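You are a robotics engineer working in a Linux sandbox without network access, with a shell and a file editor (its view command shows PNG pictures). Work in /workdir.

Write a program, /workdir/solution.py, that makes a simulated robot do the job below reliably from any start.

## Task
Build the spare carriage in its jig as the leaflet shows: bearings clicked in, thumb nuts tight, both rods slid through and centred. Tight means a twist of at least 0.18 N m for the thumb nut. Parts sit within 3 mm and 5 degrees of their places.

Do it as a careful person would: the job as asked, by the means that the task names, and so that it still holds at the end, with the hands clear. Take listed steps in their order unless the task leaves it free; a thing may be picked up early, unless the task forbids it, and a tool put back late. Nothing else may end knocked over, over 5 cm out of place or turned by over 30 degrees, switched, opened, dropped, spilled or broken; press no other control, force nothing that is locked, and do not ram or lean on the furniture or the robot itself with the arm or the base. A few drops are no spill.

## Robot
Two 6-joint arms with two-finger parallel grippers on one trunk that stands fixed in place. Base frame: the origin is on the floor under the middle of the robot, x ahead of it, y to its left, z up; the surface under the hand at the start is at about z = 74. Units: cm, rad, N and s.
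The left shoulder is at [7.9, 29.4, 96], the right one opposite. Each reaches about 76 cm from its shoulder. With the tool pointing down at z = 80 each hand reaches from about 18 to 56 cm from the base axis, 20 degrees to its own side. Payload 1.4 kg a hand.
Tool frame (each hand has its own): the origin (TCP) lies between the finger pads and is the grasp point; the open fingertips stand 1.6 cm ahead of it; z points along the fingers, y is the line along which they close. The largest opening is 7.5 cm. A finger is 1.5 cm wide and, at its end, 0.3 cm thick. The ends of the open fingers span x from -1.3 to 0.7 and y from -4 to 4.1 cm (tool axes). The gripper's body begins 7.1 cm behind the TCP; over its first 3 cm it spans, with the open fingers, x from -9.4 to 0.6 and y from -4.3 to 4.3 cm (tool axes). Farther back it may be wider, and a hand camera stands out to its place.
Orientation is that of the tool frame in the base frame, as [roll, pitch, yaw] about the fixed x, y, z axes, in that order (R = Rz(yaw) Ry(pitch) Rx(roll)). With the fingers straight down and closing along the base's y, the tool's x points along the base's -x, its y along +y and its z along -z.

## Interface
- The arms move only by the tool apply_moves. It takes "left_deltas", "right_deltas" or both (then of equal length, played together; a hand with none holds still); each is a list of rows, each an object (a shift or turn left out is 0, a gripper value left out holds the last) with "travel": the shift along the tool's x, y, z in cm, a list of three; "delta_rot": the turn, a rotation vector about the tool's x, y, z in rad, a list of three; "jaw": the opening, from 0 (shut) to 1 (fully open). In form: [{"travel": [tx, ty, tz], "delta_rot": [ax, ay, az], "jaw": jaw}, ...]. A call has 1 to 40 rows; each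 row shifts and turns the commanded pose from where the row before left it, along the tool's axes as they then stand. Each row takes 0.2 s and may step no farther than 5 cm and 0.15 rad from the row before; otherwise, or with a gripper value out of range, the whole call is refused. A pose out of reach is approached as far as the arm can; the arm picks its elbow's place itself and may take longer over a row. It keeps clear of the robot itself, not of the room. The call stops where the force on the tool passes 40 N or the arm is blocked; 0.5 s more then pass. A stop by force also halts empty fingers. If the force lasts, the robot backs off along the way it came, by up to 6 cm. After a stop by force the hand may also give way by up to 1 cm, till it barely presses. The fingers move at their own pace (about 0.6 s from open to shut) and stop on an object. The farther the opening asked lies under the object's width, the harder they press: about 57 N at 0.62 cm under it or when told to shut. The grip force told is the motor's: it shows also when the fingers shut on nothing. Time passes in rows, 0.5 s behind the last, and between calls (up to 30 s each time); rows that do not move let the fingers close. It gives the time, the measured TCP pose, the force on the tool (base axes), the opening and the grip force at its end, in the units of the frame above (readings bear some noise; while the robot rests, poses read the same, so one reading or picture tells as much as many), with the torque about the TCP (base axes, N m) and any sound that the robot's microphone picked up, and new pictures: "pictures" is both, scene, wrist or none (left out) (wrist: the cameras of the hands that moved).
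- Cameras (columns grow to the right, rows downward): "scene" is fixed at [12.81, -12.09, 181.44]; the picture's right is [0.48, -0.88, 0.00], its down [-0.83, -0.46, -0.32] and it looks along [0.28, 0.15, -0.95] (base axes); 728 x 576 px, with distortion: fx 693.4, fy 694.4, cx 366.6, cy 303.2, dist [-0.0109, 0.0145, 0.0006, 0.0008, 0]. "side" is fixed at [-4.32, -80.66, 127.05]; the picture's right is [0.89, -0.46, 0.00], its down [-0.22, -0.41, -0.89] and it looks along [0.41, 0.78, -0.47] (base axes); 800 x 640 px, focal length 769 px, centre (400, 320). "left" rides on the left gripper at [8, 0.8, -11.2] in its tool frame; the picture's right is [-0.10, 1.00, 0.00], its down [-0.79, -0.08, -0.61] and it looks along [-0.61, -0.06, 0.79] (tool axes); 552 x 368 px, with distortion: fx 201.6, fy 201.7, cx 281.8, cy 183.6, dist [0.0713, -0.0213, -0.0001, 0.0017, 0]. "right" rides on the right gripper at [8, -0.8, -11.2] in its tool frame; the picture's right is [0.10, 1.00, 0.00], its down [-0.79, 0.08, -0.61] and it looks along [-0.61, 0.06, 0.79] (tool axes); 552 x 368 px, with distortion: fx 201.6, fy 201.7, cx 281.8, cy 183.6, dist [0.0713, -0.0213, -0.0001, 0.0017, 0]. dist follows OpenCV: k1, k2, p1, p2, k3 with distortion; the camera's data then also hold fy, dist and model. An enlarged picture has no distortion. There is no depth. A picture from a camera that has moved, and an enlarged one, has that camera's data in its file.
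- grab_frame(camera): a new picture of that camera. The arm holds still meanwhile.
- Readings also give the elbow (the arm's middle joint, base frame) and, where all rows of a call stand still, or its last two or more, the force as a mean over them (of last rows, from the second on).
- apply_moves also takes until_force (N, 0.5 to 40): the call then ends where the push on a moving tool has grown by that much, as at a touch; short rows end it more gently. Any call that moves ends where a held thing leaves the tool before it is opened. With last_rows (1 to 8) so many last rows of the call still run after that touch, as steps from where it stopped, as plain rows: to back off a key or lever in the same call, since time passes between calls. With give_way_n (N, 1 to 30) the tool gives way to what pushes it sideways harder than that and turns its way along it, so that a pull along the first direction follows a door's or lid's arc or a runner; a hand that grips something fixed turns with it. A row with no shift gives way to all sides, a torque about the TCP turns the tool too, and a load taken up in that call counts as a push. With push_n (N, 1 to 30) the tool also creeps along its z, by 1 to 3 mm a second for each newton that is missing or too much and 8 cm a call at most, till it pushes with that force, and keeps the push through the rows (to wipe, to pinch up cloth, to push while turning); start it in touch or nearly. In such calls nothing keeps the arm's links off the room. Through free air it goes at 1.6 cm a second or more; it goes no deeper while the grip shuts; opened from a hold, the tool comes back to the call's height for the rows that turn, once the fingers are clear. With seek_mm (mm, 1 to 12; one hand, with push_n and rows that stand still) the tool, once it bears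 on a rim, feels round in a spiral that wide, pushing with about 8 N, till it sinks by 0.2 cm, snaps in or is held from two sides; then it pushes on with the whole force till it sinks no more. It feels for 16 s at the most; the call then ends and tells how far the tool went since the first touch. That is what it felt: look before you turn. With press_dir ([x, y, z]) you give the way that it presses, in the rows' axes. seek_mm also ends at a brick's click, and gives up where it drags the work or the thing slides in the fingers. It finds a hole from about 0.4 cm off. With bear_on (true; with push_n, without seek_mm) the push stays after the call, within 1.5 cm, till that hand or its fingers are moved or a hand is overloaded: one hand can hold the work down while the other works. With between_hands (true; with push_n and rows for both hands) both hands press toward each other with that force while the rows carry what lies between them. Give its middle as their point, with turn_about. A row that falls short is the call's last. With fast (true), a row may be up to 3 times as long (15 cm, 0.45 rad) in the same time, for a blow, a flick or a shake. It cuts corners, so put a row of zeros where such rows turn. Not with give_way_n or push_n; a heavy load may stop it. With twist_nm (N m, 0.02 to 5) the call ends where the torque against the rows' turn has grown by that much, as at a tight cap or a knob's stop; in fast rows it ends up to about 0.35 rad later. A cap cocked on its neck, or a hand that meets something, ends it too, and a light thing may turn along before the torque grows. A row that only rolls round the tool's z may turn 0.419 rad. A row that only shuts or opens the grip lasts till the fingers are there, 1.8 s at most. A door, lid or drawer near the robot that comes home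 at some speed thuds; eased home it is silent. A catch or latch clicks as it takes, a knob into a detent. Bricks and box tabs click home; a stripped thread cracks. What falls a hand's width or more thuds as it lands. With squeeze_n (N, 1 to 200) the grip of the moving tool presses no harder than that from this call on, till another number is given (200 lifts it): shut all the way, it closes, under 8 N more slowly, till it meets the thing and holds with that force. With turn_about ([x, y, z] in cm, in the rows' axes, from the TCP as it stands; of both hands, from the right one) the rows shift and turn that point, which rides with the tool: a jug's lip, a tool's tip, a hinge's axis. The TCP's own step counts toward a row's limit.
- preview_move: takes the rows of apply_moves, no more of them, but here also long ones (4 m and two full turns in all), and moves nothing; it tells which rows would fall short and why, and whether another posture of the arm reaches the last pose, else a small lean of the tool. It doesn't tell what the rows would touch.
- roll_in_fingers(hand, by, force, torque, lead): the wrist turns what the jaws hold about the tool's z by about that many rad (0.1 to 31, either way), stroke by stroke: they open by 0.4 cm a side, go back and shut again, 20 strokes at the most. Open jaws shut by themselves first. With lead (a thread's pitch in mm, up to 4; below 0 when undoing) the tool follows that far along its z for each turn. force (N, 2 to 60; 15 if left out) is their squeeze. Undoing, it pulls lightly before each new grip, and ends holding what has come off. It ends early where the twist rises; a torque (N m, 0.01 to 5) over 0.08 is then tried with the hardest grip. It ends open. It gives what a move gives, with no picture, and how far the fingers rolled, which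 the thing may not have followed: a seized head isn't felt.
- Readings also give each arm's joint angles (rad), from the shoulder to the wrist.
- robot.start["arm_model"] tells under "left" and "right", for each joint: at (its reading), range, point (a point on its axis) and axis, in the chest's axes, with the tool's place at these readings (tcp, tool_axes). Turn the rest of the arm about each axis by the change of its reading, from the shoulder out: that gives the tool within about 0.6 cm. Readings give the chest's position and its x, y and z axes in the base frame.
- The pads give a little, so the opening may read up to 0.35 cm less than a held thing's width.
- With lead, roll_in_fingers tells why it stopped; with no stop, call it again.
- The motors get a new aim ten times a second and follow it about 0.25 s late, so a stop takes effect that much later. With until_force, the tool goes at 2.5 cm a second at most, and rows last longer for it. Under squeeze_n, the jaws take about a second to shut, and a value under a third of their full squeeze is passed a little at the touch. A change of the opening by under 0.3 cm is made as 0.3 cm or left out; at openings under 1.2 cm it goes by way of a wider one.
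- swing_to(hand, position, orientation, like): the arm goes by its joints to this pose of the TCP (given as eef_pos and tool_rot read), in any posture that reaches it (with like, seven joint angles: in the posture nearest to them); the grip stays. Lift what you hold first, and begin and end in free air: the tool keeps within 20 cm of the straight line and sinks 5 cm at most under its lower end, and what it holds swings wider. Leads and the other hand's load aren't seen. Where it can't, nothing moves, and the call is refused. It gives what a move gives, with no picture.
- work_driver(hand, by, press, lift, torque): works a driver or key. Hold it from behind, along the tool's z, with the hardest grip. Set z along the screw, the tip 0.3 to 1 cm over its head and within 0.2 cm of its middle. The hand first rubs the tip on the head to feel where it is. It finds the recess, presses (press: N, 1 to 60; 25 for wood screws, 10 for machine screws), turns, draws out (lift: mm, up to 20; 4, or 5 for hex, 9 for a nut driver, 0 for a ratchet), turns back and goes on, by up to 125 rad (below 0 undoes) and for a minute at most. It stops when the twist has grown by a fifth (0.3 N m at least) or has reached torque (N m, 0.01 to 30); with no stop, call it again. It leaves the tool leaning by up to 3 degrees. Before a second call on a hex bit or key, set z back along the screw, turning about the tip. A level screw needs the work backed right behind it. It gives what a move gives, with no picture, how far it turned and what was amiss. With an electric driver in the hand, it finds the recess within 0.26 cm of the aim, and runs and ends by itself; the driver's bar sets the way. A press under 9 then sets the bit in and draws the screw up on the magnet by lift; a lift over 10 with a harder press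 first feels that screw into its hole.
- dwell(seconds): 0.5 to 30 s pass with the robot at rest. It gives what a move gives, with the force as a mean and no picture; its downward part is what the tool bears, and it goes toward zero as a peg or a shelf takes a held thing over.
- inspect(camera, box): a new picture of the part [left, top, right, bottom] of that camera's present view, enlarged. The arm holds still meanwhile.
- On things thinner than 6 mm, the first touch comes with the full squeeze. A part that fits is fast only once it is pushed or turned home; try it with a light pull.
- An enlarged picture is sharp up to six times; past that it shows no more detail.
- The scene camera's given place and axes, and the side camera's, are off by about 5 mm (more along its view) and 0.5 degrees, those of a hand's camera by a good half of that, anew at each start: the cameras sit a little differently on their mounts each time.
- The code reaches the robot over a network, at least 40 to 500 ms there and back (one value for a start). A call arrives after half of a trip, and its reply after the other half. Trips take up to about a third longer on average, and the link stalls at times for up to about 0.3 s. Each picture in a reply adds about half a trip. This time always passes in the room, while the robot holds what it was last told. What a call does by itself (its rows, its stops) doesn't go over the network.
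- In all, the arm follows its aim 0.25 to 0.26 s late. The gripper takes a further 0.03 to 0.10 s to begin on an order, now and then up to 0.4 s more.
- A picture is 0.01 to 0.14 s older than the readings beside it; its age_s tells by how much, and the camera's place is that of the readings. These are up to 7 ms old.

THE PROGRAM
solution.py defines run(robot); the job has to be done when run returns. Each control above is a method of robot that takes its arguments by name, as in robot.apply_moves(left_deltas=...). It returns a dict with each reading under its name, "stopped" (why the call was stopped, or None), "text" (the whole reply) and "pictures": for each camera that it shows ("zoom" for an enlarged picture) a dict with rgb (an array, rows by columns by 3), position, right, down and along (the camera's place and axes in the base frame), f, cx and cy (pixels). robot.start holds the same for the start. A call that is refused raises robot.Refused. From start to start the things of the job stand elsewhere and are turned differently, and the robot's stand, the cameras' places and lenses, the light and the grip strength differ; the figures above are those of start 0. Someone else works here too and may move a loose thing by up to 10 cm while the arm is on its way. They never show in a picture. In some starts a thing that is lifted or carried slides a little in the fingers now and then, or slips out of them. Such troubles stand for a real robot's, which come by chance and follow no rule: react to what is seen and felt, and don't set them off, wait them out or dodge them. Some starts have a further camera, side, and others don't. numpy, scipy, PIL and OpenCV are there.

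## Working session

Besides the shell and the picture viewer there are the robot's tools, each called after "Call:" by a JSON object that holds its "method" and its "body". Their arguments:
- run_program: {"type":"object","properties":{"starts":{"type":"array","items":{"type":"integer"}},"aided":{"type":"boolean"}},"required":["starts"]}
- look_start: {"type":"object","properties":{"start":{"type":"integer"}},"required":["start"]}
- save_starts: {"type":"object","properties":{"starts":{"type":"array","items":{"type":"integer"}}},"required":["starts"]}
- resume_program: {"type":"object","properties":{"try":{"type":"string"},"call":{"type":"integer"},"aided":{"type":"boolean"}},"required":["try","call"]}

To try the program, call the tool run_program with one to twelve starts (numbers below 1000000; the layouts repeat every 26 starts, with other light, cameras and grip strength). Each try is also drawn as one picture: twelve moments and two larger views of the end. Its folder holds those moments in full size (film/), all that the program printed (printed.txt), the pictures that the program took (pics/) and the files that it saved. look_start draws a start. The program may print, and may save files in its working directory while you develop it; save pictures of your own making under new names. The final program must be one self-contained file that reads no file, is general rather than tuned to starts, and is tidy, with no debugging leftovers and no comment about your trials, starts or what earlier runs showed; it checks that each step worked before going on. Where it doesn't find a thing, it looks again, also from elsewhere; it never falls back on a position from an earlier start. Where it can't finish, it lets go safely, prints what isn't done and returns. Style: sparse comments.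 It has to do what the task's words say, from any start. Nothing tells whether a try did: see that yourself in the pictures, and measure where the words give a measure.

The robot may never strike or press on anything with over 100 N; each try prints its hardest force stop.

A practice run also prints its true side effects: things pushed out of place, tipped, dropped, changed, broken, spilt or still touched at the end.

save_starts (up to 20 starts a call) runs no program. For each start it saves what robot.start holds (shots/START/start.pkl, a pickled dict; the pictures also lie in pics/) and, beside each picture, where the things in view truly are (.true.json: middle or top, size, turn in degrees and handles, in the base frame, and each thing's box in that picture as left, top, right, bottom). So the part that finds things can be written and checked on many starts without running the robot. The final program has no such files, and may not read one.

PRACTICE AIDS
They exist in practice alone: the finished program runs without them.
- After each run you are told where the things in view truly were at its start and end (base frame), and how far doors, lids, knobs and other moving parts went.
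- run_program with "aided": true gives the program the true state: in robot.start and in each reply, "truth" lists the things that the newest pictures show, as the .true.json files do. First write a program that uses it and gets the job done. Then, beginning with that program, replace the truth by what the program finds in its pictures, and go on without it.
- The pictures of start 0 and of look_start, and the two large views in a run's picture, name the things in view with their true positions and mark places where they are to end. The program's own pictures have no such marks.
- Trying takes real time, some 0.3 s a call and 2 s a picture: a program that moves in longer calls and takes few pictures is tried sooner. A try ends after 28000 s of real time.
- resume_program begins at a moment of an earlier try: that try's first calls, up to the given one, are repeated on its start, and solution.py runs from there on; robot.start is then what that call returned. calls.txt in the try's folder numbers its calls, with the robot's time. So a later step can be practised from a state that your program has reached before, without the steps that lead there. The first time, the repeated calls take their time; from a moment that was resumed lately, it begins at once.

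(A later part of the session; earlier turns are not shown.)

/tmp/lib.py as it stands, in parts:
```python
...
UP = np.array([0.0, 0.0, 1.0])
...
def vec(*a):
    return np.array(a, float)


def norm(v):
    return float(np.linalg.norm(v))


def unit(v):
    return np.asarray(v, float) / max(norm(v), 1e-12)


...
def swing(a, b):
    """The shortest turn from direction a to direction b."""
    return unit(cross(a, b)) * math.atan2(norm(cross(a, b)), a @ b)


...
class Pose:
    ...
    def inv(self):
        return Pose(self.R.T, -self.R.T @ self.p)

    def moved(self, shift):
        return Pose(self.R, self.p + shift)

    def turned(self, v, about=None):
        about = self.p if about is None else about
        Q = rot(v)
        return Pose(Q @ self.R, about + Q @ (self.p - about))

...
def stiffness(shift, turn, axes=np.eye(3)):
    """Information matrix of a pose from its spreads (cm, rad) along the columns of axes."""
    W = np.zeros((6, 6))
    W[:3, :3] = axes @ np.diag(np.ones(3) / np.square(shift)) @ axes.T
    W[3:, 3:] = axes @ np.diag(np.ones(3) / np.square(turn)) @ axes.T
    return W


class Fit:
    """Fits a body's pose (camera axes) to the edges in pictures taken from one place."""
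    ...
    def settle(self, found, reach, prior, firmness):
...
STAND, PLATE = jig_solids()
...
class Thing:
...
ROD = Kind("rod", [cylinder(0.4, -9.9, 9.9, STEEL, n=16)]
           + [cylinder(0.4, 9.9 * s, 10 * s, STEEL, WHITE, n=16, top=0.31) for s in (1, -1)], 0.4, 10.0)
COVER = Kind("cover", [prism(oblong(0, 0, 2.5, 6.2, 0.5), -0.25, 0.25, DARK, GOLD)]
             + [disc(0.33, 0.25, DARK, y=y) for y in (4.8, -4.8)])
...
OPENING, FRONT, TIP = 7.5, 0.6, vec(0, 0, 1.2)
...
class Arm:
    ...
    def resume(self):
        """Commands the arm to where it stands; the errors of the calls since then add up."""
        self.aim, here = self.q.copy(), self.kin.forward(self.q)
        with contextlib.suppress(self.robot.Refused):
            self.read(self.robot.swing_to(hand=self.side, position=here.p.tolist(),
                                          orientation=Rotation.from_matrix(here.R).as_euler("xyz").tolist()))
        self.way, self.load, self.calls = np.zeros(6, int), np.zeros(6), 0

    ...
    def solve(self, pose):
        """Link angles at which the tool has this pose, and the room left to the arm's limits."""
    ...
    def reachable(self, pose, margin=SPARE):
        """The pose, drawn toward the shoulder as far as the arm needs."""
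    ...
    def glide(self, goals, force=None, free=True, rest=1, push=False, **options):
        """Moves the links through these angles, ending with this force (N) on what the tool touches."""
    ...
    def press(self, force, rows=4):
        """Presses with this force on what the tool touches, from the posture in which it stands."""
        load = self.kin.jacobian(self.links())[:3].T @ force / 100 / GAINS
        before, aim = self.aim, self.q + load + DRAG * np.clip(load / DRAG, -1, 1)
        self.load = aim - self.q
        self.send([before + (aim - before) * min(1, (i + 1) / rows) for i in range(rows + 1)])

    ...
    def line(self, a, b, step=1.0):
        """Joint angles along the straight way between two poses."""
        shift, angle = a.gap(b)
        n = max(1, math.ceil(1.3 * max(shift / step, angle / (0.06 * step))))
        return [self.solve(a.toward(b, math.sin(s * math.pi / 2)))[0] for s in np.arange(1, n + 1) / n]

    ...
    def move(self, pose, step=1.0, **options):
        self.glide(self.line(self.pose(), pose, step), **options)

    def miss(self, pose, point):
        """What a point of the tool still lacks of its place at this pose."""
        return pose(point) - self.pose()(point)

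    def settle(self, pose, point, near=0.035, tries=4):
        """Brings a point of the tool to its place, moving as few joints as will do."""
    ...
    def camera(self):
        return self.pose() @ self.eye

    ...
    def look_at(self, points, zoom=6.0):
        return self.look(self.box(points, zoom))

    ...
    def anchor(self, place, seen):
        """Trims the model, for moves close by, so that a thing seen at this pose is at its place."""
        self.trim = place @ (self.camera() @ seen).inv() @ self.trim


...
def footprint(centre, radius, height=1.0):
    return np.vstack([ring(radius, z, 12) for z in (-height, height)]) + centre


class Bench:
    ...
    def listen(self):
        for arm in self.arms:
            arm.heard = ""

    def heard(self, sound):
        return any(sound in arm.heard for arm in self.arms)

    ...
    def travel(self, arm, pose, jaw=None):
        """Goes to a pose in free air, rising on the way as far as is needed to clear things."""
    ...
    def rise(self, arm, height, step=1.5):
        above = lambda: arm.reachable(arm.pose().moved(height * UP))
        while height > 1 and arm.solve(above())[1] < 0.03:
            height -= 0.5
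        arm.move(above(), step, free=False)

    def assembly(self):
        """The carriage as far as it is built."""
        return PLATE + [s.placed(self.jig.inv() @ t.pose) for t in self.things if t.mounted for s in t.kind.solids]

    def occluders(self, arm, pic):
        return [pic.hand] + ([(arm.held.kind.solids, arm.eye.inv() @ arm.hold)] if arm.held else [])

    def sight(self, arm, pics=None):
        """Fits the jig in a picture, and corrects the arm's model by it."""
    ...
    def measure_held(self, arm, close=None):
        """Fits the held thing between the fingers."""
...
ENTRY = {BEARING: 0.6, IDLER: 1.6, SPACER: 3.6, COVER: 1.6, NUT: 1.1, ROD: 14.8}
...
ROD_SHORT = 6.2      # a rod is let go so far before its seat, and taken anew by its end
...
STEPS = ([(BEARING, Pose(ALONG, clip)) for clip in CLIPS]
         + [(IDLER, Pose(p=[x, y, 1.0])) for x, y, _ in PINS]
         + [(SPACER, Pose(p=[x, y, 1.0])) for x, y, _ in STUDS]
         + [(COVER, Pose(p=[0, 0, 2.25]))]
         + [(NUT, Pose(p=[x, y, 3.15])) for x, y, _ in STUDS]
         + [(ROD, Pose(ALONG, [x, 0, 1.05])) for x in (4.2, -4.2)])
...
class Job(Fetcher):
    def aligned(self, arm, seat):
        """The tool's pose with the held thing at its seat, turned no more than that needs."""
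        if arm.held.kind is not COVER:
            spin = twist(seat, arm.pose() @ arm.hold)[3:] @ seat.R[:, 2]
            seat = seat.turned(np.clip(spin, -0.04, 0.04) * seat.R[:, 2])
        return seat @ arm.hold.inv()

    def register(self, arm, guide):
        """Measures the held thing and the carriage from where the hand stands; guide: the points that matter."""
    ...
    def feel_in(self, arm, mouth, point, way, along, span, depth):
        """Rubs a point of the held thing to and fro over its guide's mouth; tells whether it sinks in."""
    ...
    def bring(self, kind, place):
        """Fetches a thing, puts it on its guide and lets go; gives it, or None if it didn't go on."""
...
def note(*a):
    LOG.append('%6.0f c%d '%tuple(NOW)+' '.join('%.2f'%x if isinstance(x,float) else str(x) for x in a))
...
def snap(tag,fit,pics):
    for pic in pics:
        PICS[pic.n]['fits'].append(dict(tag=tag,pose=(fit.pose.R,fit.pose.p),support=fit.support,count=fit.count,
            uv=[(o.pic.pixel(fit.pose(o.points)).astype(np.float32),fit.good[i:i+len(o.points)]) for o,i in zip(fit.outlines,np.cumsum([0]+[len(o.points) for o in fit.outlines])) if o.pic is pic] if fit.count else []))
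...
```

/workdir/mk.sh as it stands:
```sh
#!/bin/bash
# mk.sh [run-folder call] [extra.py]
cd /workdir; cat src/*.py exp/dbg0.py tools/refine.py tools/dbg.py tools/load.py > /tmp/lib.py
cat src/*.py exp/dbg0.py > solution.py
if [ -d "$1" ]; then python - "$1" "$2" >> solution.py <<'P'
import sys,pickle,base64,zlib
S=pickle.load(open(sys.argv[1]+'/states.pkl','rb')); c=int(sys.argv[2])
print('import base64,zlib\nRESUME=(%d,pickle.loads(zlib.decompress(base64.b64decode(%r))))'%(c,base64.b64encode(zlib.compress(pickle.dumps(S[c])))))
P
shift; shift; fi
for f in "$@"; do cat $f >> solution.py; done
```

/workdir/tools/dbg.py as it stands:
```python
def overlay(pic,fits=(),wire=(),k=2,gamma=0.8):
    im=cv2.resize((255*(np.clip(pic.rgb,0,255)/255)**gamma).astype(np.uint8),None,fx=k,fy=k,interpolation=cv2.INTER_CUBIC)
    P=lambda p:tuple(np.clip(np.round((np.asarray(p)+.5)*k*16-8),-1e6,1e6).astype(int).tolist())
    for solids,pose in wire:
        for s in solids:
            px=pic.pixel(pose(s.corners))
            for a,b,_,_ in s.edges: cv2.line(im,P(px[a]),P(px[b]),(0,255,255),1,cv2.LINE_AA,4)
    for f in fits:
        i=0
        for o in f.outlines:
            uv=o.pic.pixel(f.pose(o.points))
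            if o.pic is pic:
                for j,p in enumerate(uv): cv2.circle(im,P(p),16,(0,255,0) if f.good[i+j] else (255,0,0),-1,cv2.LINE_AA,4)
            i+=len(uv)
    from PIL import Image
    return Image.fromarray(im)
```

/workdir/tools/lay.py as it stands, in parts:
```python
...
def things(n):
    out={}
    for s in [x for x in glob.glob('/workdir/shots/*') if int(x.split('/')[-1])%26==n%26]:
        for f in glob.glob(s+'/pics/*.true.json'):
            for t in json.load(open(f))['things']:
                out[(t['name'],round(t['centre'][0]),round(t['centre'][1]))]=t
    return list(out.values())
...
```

View /tmp/o.png

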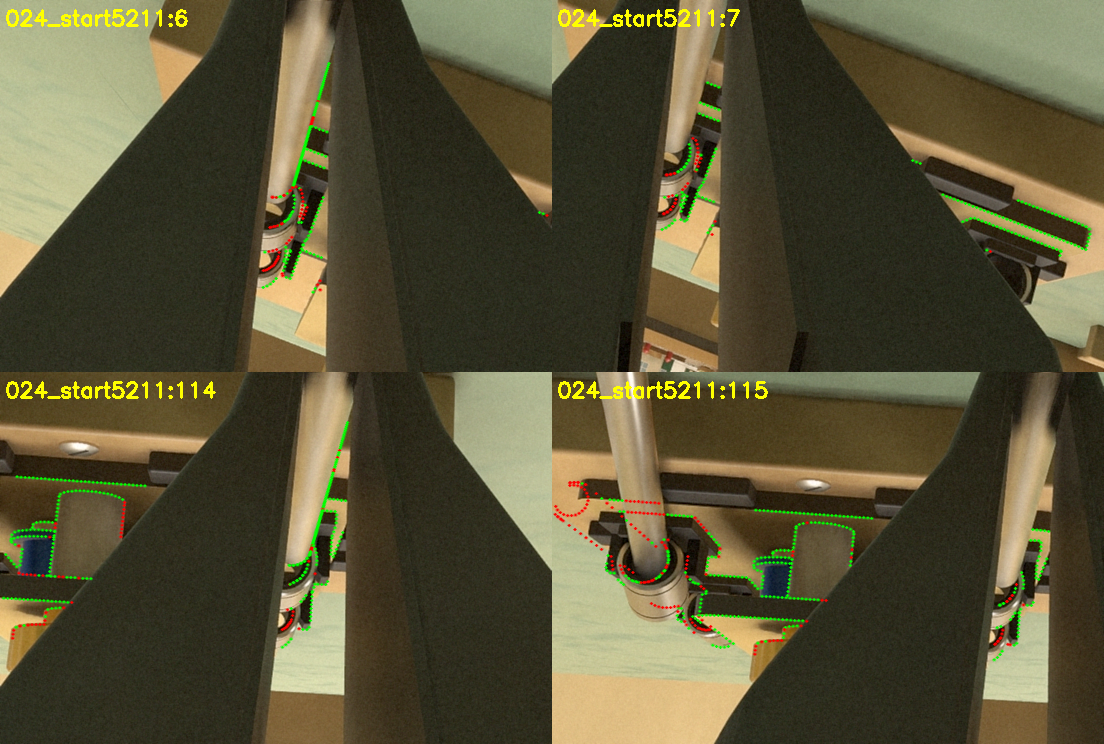

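```bash
cd /workdir && cat > exp/r2.py <<'E'
def pivot(self, arm, line):
    wide = arm.look_at(self.jig(footprint(0 * UP, 7.5)))
    pose = arm.camera().inv() @ self.jig
    fit = Fit([wide], self.assembly(), pose, stiffness(0.25, 0.006), self.occluders(arm, wide) + [(STAND, pose)], reaches=(12, 8, 5, 2.5))
    snap('reg', fit, [wide]); before = arm.pose()(TIP)
    if fit.support > 0.55:
        arm.anchor(self.jig, fit.pose)
    rod = arm.pose() @ arm.hold
    grip = rod((rod.inv()(arm.pose()(TIP)) @ UP) * UP)
    turn = swing(rod.R[:, 2], unit(line(-3.6 * UP) - grip))
    loc = self.jig.R.T @ (grip - line.p)
    note('pivot %.2f %d' % (fit.support, fit.count), 'moved', arm.pose()(TIP) - before, 'turn', turn * 57, 'grip', loc)
    return rod.turned(turn, grip), loc
def feed(self, arm, line, target, near):
    axis = line.R[:, 2]; drag = arm.drag.copy()
    offset = lambda: ((arm.pose() @ arm.hold).p - line.p) @ axis
    def push(to, shift=0 * UP, free=True):
        start, tool, d = offset(), self.aligned(arm, line).moved(shift), arm.drag.copy()
        arm.calls = 0
        arm.glide([arm.solve(tool.moved((start + (to - start) * s) * axis))[0] for s in (0.35, 0.7, 1)], free=free)
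        if abs(offset() - start) < abs(to - start) - 0.5: arm.drag = d
        note('fed %.2f to %.2f' % (offset(), to), -arm.miss(self.aligned(arm, line).moved(offset() * axis), TIP), np.round(arm.aim - arm.q, 3).tolist(), arm.heard)
    arm.load = np.zeros(6)
    rod, _ = pivot(self, arm, line); arm.hold = arm.pose().inv() @ rod
    for to in (-12.6, -11.4, -10.2): push(to, 0.1 * UP)
    rod, _ = pivot(self, arm, line); arm.hold = arm.pose().inv() @ rod
    push(-9.2)
    rng = np.random.default_rng(1)
    for dx, dz in ((0, 0), (0, 0.12), (0, -0.12), (0.12, 0), (-0.12, 0), (0, 0.22), (0, 0)):
        if self.heard('pop'): break
        s = vec(dx, 0, dz)
        push(-8.3, s); pivot(self, arm, line)
        push(-7.4, s); push(-6.2, s, False)
        _, loc = pivot(self, arm, line)
        print('%.2f' % offset(), s, loc); note('RESULT %.2f' % offset(), s, loc)
        push(-8.0, s, False); push(-9.0, s, False)
    push(-8.0); push(-7.1, free=False); push(-6.2, free=False)
    arm.drag = drag; arm.press(0 * UP, 2)
Job.feed = feed
import inspect as _i
def thread(self, arm, seat):
    axis, tip = seat.R[:, 2], lambda: arm.hold(10 * UP)
    at = lambda depth: self.aligned(arm, seat).moved((depth - ENTRY[ROD]) * axis)
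    self.travel(arm, seat.moved(-(ENTRY[ROD] + 3) * axis + 5 * UP) @ arm.hold.inv())
    self.sight(arm)
    self.measure_held(arm)
    arm.move(arm.reachable(at(-3)), 1.0)
    for up in (0, 0, 0.2, -0.2, 0.4):
        for _ in range(3):
            arm.move(at(-1.4), 0.6)
            self.register(arm, footprint(seat.p - 5.3 * axis, 1.6))
            if norm(arm.miss(at(-1.4), tip())) < 0.5:
                break
        mouth = at(0).moved(up * UP)
        arm.move(mouth.moved(-0.6 * axis), 0.4)
        arm.settle(mouth.moved(-0.5 * axis), tip(), 0.05)
        arm.move(mouth.moved(1.2 * axis), 0.3, free=False)
        if self.feel_in(arm, mouth, tip(), axis, UP, 0.3, 0.75):
            self.feed(arm, seat, -ROD_SHORT, 0.4)
            return True
        arm.press(0 * UP, 2)
        arm.move(arm.pose().moved((arm.miss(mouth, tip()) @ axis - 1.2) * axis), 0.5, free=False)
Job.thread = thread
def main(job, extra):
    job.busy and job.busy.resume()
    if not any(t.kind is COVER and t.mounted for t in job.things):
        job.things = [t for t in job.things if t.kind is not COVER] + [Thing(COVER, job.jig @ Pose(p=[0, 0, 2.25]))]; job.things[-1].mounted = True
    for kind, pose in STEPS[-2:]:
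        place = job.jig @ pose; job.listen()
        rod = job.bring(ROD, place)
        if not rod: note('no'); continue
        job.rise(job.busy, 4, 1.0)
        rod.mounted = True
E
./mk.sh runs/023_start5211 1022 exp/r2.py
```

```text
(no output)
```

Call:
{"method": "resume_program", "body": {"try": "023_start5211", "call": 1022}}

```text
start 5211: the program ran to its end; ended at 1820 s after 154 calls; force stops 0; side effects: none; picture: runs/025_start5211/film.png
truly, at the start (base frame, cm): belt idler middle [59.9, 11.1, 75.5], turned -57.0 degrees; belt idler middle [52.3, 6.0, 74.7], turned 118.0 degrees; belt idler middle [78.6, 22.3, 74.7], turned -93.0 degrees; belt idler middle [42.8, -1.5, 74.7], turned -95.0 degrees; spacer middle [44.9, 2.7, 75.0], turned -47.0 degrees; spacer middle [70.2, 4.2, 75.0], turned -81.0 degrees; guide rod middle [41.3, -28.7, 76.0], turned -77.0 degrees; guide rod middle [45.6, -27.7, 76.0], turned -77.0 degrees; cover plate middle [41.3, 13.6, 75.6], turned -86.0 degrees; linear bearing middle [70.3, 9.5, 74.7], turned 45.0 degrees; linear bearing middle [55.1, 14.8, 75.5], turned -56.0 degrees; linear bearing middle [54.2, 37.2, 74.7], turned 161.0 degrees; linear bearing middle [45.4, -14.4, 74.7], turned -141.0 degrees; thumb nut middle [47.5, 22.3, 74.6], turned 77.0 degrees; thumb nut middle [46.4, 31.3, 74.6], turned 38.0 degrees; plate rest middle [41.3, 13.6, 74.7], turned -86.0 degrees
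truly, at the end (base frame, cm): belt idler middle [56.9, -3.3, 77.3], turned -59.0 degrees; belt idler middle [56.9, -6.6, 77.3], turned -98.0 degrees; belt idler middle [59.5, -6.7, 77.3], turned -120.0 degrees; spacer middle [58.1, -9.8, 77.3], turned -73.0 degrees; spacer middle [58.2, -0.2, 77.3], turned -104.0 degrees; guide rod middle [53.9, -11.1, 77.3], turned 90.0 degrees; guide rod middle [62.3, -11.0, 77.3], turned 90.0 degrees; cover plate middle [58.1, -4.9, 78.5], turned -89.0 degrees; linear bearing middle [62.4, -1.4, 77.4], turned 90.0 degrees; linear bearing middle [54.0, -1.3, 77.4], turned -90.0 degrees; linear bearing middle [54.0, -8.6, 77.4], turned 89.0 degrees; linear bearing middle [62.3, -8.5, 77.3], turned -90.0 degrees; thumb nut middle [58.2, -0.2, 79.4], turned 119.0 degrees; thumb nut middle [58.2, -9.8, 79.4], turned -33.0 degrees; carriage base middle [58.2, -5.0, 77.8], turned -90.0 degrees; rod rest middle [43.6, -28.1, 75.0], turned -77.0 degrees
-6.36 [0. 0. 0.] [ 0.03 -7.89  0.06]
-6.52 [0.   0.   0.12] [ 0.01 -8.05  0.05]
-6.51 [ 0.    0.   -0.12] [ 0.01 -8.05  0.05]
-7.38 [0.12 0.   0.  ] [-0.02 -8.91  0.05]
-7.43 [-0.12  0.    0.  ] [-0.04 -8.97  0.01]
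-6.59 [0.   0.   0.22] [ 0.02 -8.13  0.07]
-6.43 [0. 0. 0.] [ 0.02 -7.96  0.06]
```

```bash
cd /workdir; grep "pivot\|fed\|RESULT\|feel\|text\|Error" runs/025_start5211/log.txt | cut -c14-150 | grep -v "fed -[89]" | head -90
```

```text
  feel 0 -0.15 -0.59 -0.01 lead 0.15 [-7.6, -4.6, 3.0]
  feel 0 0.30 0.36 -0.41 lead 0.10 [-0.1, -1.2, -4.5]
  feel 0.10 0.25 -0.00 -0.14 lead 0.34 [-13.4, -5.6, 3.8]
  feel -0.10 0.23 0.39 -0.17 lead 0.26 [-2.3, -3.4, -5.2]
  feel 0.20 0.31 -0.07 -0.24 lead 0.44 [-2.2, -3.2, 3.2]
  feel -0.20 0.20 0.11 -0.21 lead 0.60 [-11.5, -3.7, -0.8]
  feel None 0.34 -0.14 -0.20 lead 0.60 [1.3, -3.0, 3.4]
  feel 0 -0.14 -0.30 -0.05 lead 0.15 [9.5, -4.2, -2.1]
  feel 0 0.31 0.74 -0.03 lead 0.00 [-1.0, -0.7, -4.9]
  feel 0.10 1.92 0.10 -0.15 lead 0.32 [0.2, -0.6, 3.7]
pivot 0.82 250 moved [ 0.19 -0.09  0.02] turn [-0.05  0.   -0.05] grip [  0.31 -14.6   -0.09]
fed -12.70 to -12.60 [ 0.09 -0.    0.15] [0.011, -0.043, 0.01, -0.016, 0.015, 0.013] 
   text right heard: pop
fed -11.23 to -11.40 [-0.01 -0.   -0.07] [0.005, 0.035, -0.042, -0.006, 0.011, 0.011] pop
fed -10.35 to -10.20 [-0.04 -0.    0.02] [0.01, 0.034, -0.035, -0.015, 0.009, 0.008] pop
pivot 0.71 303 moved [ 0.06 -0.13  0.12] turn [-0.24  0.01  0.03] grip [ -0.02 -12.14   0.1 ]
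fed -7.93 to -8.00 [ 0.08 -0.    0.07] [0.01, 0.035, -0.035, -0.011, 0.014, 0.014] pop
fed -7.38 to -7.10 [ 0.08 -0.    0.08] [0.017, 0.036, -0.033, -0.014, 0.018, 0.016] pop
fed -6.13 to -6.20 [ 0.1  -0.    0.12] [0.009, 0.035, -0.032, -0.012, 0.013, 0.018] pop
  feel 0 -0.13 -0.37 0.20 lead 0.15 [-4.2, -4.5, 2.7]
  feel 0 0.30 0.47 -0.16 lead 0.02 [8.1, -1.6, -5.0]
  feel 0.10 1.38 0.22 -0.02 lead 0.43 [-12.7, -0.7, 1.3]
pivot 0.68 580 moved [ 0.05 -0.21 -0.04] turn [-0.45  0.01  0.06] grip [  0.21 -15.17  -0.04]
fed -12.69 to -12.60 [ 0.06 -0.    0.18] [0.009, -0.039, 0.001, -0.014, 0.01, 0.015] 
fed -11.35 to -11.40 [ 0.01 -0.    0.12] [0.006, -0.008, 0.005, -0.016, 0.008, 0.012] 
fed -10.22 to -10.20 [ 0.02 -0.    0.1 ] [0.008, 0.03, -0.016, -0.012, 0.008, 0.014] 
pivot 0.67 673 moved [-0.04 -0.05  0.01] turn [-0.43  0.02 -0.22] grip [ -0.03 -11.83   0.09]
pivot 0.60 648 moved [0.02 0.1  0.06] turn [-0.24  0.01  0.41] grip [ 0.05 -9.89  0.03]
fed -7.38 to -7.40 [0.   0.   0.07] [0.01, 0.03, -0.032, -0.014, 0.015, 0.011] 
fed -6.21 to -6.20 [ 0.01 -0.    0.1 ] [0.007, 0.035, -0.032, -0.015, 0.008, 0.014] 
pivot 0.68 769 moved [ 0.04 -0.14 -0.03] turn [-0.28  0.01  0.19] grip [ 0.03 -7.89  0.06]
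RESULT -6.36 [0. 0. 0.] [ 0.03 -7.89  0.06]
fed -7.51 to -8.00 [ 0.16 -0.    0.08] [-0.017, -0.043, 0.009, 0.026, -0.024, -0.017] 
pivot 0.61 666 moved [0.04 0.16 0.08] turn [-0.07  0.    0.1 ] grip [-0.01 -9.64  0.  ]
fed -7.49 to -7.40 [-0.    0.    0.06] [0.011, 0.033, -0.039, -0.001, 0.016, 0.011] 
fed -6.37 to -6.20 [ 0.09 -0.01  0.16] [0.011, 0.03, -0.028, -0.011, 0.007, 0.013] 
pivot 0.68 760 moved [-0.06 -0.13 -0.07] turn [-0.14  0.01  0.12] grip [ 0.01 -8.05  0.05]
RESULT -6.52 [0.   0.   0.12] [ 0.01 -8.05  0.05]
fed -7.36 to -8.00 [ 0.21 -0.01  0.15] [-0.019, -0.05, 0.018, 0.021, -0.024, -0.015] 
pivot 0.64 762 moved [-0.03  0.04 -0.03] turn [-0.13  0.01  0.1 ] grip [ 0.01 -9.68  0.  ]
fed -7.52 to -7.40 [-0.   -0.    0.02] [0.011, 0.036, -0.035, -0.007, 0.014, 0.013] 
fed -6.48 to -6.20 [ 0.01 -0.    0.04] [0.013, 0.037, -0.029, -0.018, 0.007, 0.015] 
pivot 0.63 728 moved [-0.   -0.03  0.03] turn [-0.09  0.01  0.2 ] grip [ 0.01 -8.05  0.05]
RESULT -6.51 [ 0.    0.   -0.12] [ 0.01 -8.05  0.05]
fed -7.35 to -8.00 [ 0.16 -0.    0.11] [-0.018, -0.041, 0.009, 0.026, -0.018, -0.02] 
pivot 0.65 742 moved [-0.07  0.04 -0.03] turn [-0.34  0.01  0.47] grip [ 0.05 -9.63  0.01]
fed -7.43 to -7.40 [ 0.1  -0.    0.04] [0.011, 0.027, -0.018, -0.029, 0.02, 0.013] 
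fed -7.23 to -6.20 [ 0.02 -0.    0.04] [0.027, 0.038, -0.035, -0.034, 0.01, 0.021] 
pivot 0.67 702 moved [-0.03 -0.13  0.02] turn [ 0.1  -0.    0.44] grip [-0.02 -8.91  0.05]
RESULT -7.38 [0.12 0.   0.  ] [-0.02 -8.91  0.05]
fed -7.72 to -8.00 [ 0.19 -0.01  0.31] [-0.016, -0.04, 0.008, 0.016, -0.034, -0.015] 
pivot 0.59 643 moved [0.09 0.17 0.14] turn [-0.15  0.01  0.35] grip [-0.02 -9.77 -0.02]
fed -7.47 to -7.40 [ 0.07 -0.    0.17] [0.012, 0.033, -0.025, -0.014, 0.019, 0.011] 
fed -7.21 to -6.20 [ 0.02 -0.    0.17] [0.032, 0.032, -0.017, -0.036, 0.02, 0.022] 
pivot 0.68 761 moved [-0.06 -0.22 -0.14] turn [ 0.02 -0.    0.22] grip [-0.04 -8.97  0.01]
RESULT -7.43 [-0.12  0.    0.  ] [-0.04 -8.97  0.01]
pivot 0.65 688 moved [0.04 0.2  0.03] turn [-0.05  0.    0.12] grip [ 0.04 -9.63  0.03]
fed -7.42 to -7.40 [-0.03  0.    0.05] [0.011, 0.027, -0.024, -0.011, 0.014, 0.008] 
fed -6.49 to -6.20 [-0.01 -0.    0.13] [0.013, 0.029, -0.027, -0.015, 0.005, 0.016] 
pivot 0.67 751 moved [ 0.03 -0.09 -0.06] turn [-0.23  0.01  0.18] grip [ 0.02 -8.13  0.07]
RESULT -6.59 [0.   0.   0.22] [ 0.02 -8.13  0.07]
fed -7.50 to -8.00 [ 0.18 -0.01  0.11] [-0.02, -0.05, 0.017, 0.022, -0.031, -0.021] 
pivot 0.65 702 moved [-0.04  0.13  0.02] turn [-0.17  0.01 -0.03] grip [ 0.   -9.81  0.  ]
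fed -7.50 to -7.40 [-0.02  0.    0.06] [0.013, 0.033, -0.03, -0.008, 0.017, 0.014] 
fed -6.34 to -6.20 [-0.01 -0.    0.05] [0.012, 0.032, -0.023, -0.018, 0.008, 0.014] 
pivot 0.63 709 moved [ 0.06 -0.08  0.03] turn [-0.13  0.01  0.14] grip [ 0.02 -7.96  0.06]
RESULT -6.43 [0. 0. 0.] [ 0.02 -7.96  0.06]
fed -7.56 to -8.00 [ 0.18 -0.01  0.12] [-0.016, -0.043, 0.011, 0.022, -0.027, -0.017] 
fed -7.85 to -8.00 [ 0.06 -0.    0.08] [0.008, 0.033, -0.025, -0.007, 0.014, 0.012] 
fed -7.39 to -7.10 [-0.   -0.    0.07] [0.016, 0.033, -0.023, -0.018, 0.015, 0.017] 
fed -6.24 to -6.20 [ 0.  -0.   0.1] [0.008, 0.035, -0.024, -0.013, 0.007, 0.012] 
```

```bash
cd /workdir && grep -h "heard:" runs/0[12]*/log.txt | sed 's/.*heard: //' | cut -c1-60 | sort | uniq -c | sort -rn | head; for f in $(grep -l "heard: .*pop" runs/0[12]*/log.txt); do echo "== $f"; awk '/heard: .*pop/{p=1} p&&(/heard:/||/seen at bearing/||/ click /||/STUCK/){print substr($0,1,110); n++} n>7{exit}' $f; done 2>/dev/null | head -70; grep -i "pop\|snap" runs/025_start5211/calls.txt | head
```

```text
    110 snap
     10 pop
      4 snap | stops so far: 1
      3 snap | stopped in row 4 (right hand): the arm was blocked (h
      2 snap | stopped in row 4 (left hand): the arm was blocked (ha
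      1 snap | stops so far: 1 | stopped in row 4 (left hand): the a
== runs/017_start2002/log.txt
  1796 c1023    text right heard: pop
== runs/021_start3121/log.txt
   588 c368    text right heard: pop
== runs/021_start3136/log.txt
   356 c266    text left heard: pop
   567 c404    text left heard: snap
   570 c407 seen at bearing [0.79 0.46] 125 [-0.16  0.09  0.22 -0.44 -2.65 -0.32]
   616 c443 seen at bearing [0.59 0.43] 128 [-0.06  0.13  0.14 -0.51  0.21  0.11]
   616 c443 click left 15.00 53.51
   629 c453    text left heard: snap
== runs/023_start5206/log.txt
  1714 c1052    text right heard: pop
  1719 c1056 seen at bearing [0.3  0.36] 140 [-0.04  0.02  0.24 -1.57  0.31 -3.5 ]
  1719 c1056 click right 15.00 54.69
  1744 c1072 seen at bearing [0.41 0.18] 154 [-0.04 -0.08 -0.27  2.66 -0.08 -0.85]
  1744 c1072 click right 15.00 54.69
  1767 c1091 seen at bearing [0.43 0.36] 165 [-0.   -0.02 -0.03  1.68  0.14 -0.65]
  1767 c1091 click left 20.00 54.33
  1801 c1112 seen at bearing [0.47 0.17] 120 [ 0.    0.07 -0.18  1.67 -0.06 -0.58]
== runs/023_start5209/log.txt
  2289 c1467    text right heard: pop
  2294 c1471 seen at bearing [1.   0.59] 7 [-0.18  0.01  0.14 -0.34 -0.72  0.88]
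  2294 c1471 click left 35.00 64.51
  2326 c1489 seen at bearing [0.81 0.84] 75 [0.21 0.05 0.04 0.12 0.31 0.13]
  2326 c1489 click left 35.00 64.51
  2345 c1504 seen at bearing [0.33 0.55] 119 [ 0.02 -0.06  0.23  9.67  0.82 -0.62]
  2345 c1504 click right 35.00 64.86
  2372 c1517    text right heard: snap | stopped in row 4 (right hand): the arm was blocked (hand on something
== runs/023_start5211/log.txt
  1664 c1053    text right heard: pop
  1668 c1057 seen at bearing [0.68 0.65] 71 [-0.05  0.02  0.22  1.83  0.05  0.72]
  1668 c1057 click right 40.00 67.10
  1689 c1070 seen at bearing [0.44 0.44] 97 [-0.07  0.15 -0.14 -0.01  0.08 -1.35]
  1689 c1070 click right 40.00 67.10
  1708 c1085 seen at bearing [0.2  0.58] 113 [ 0.01  0.06  0.29  7.36 -0.31 -4.02]
  1708 c1085 click right 35.00 63.99
  1717 c1092    text right heard: snap
== runs/024_start5211/log.txt
  1656 c1049    text right heard: pop
  1877 c1264    text right heard: pop
== runs/025_start5211/log.txt
  1693 c1077    text right heard: pop
```

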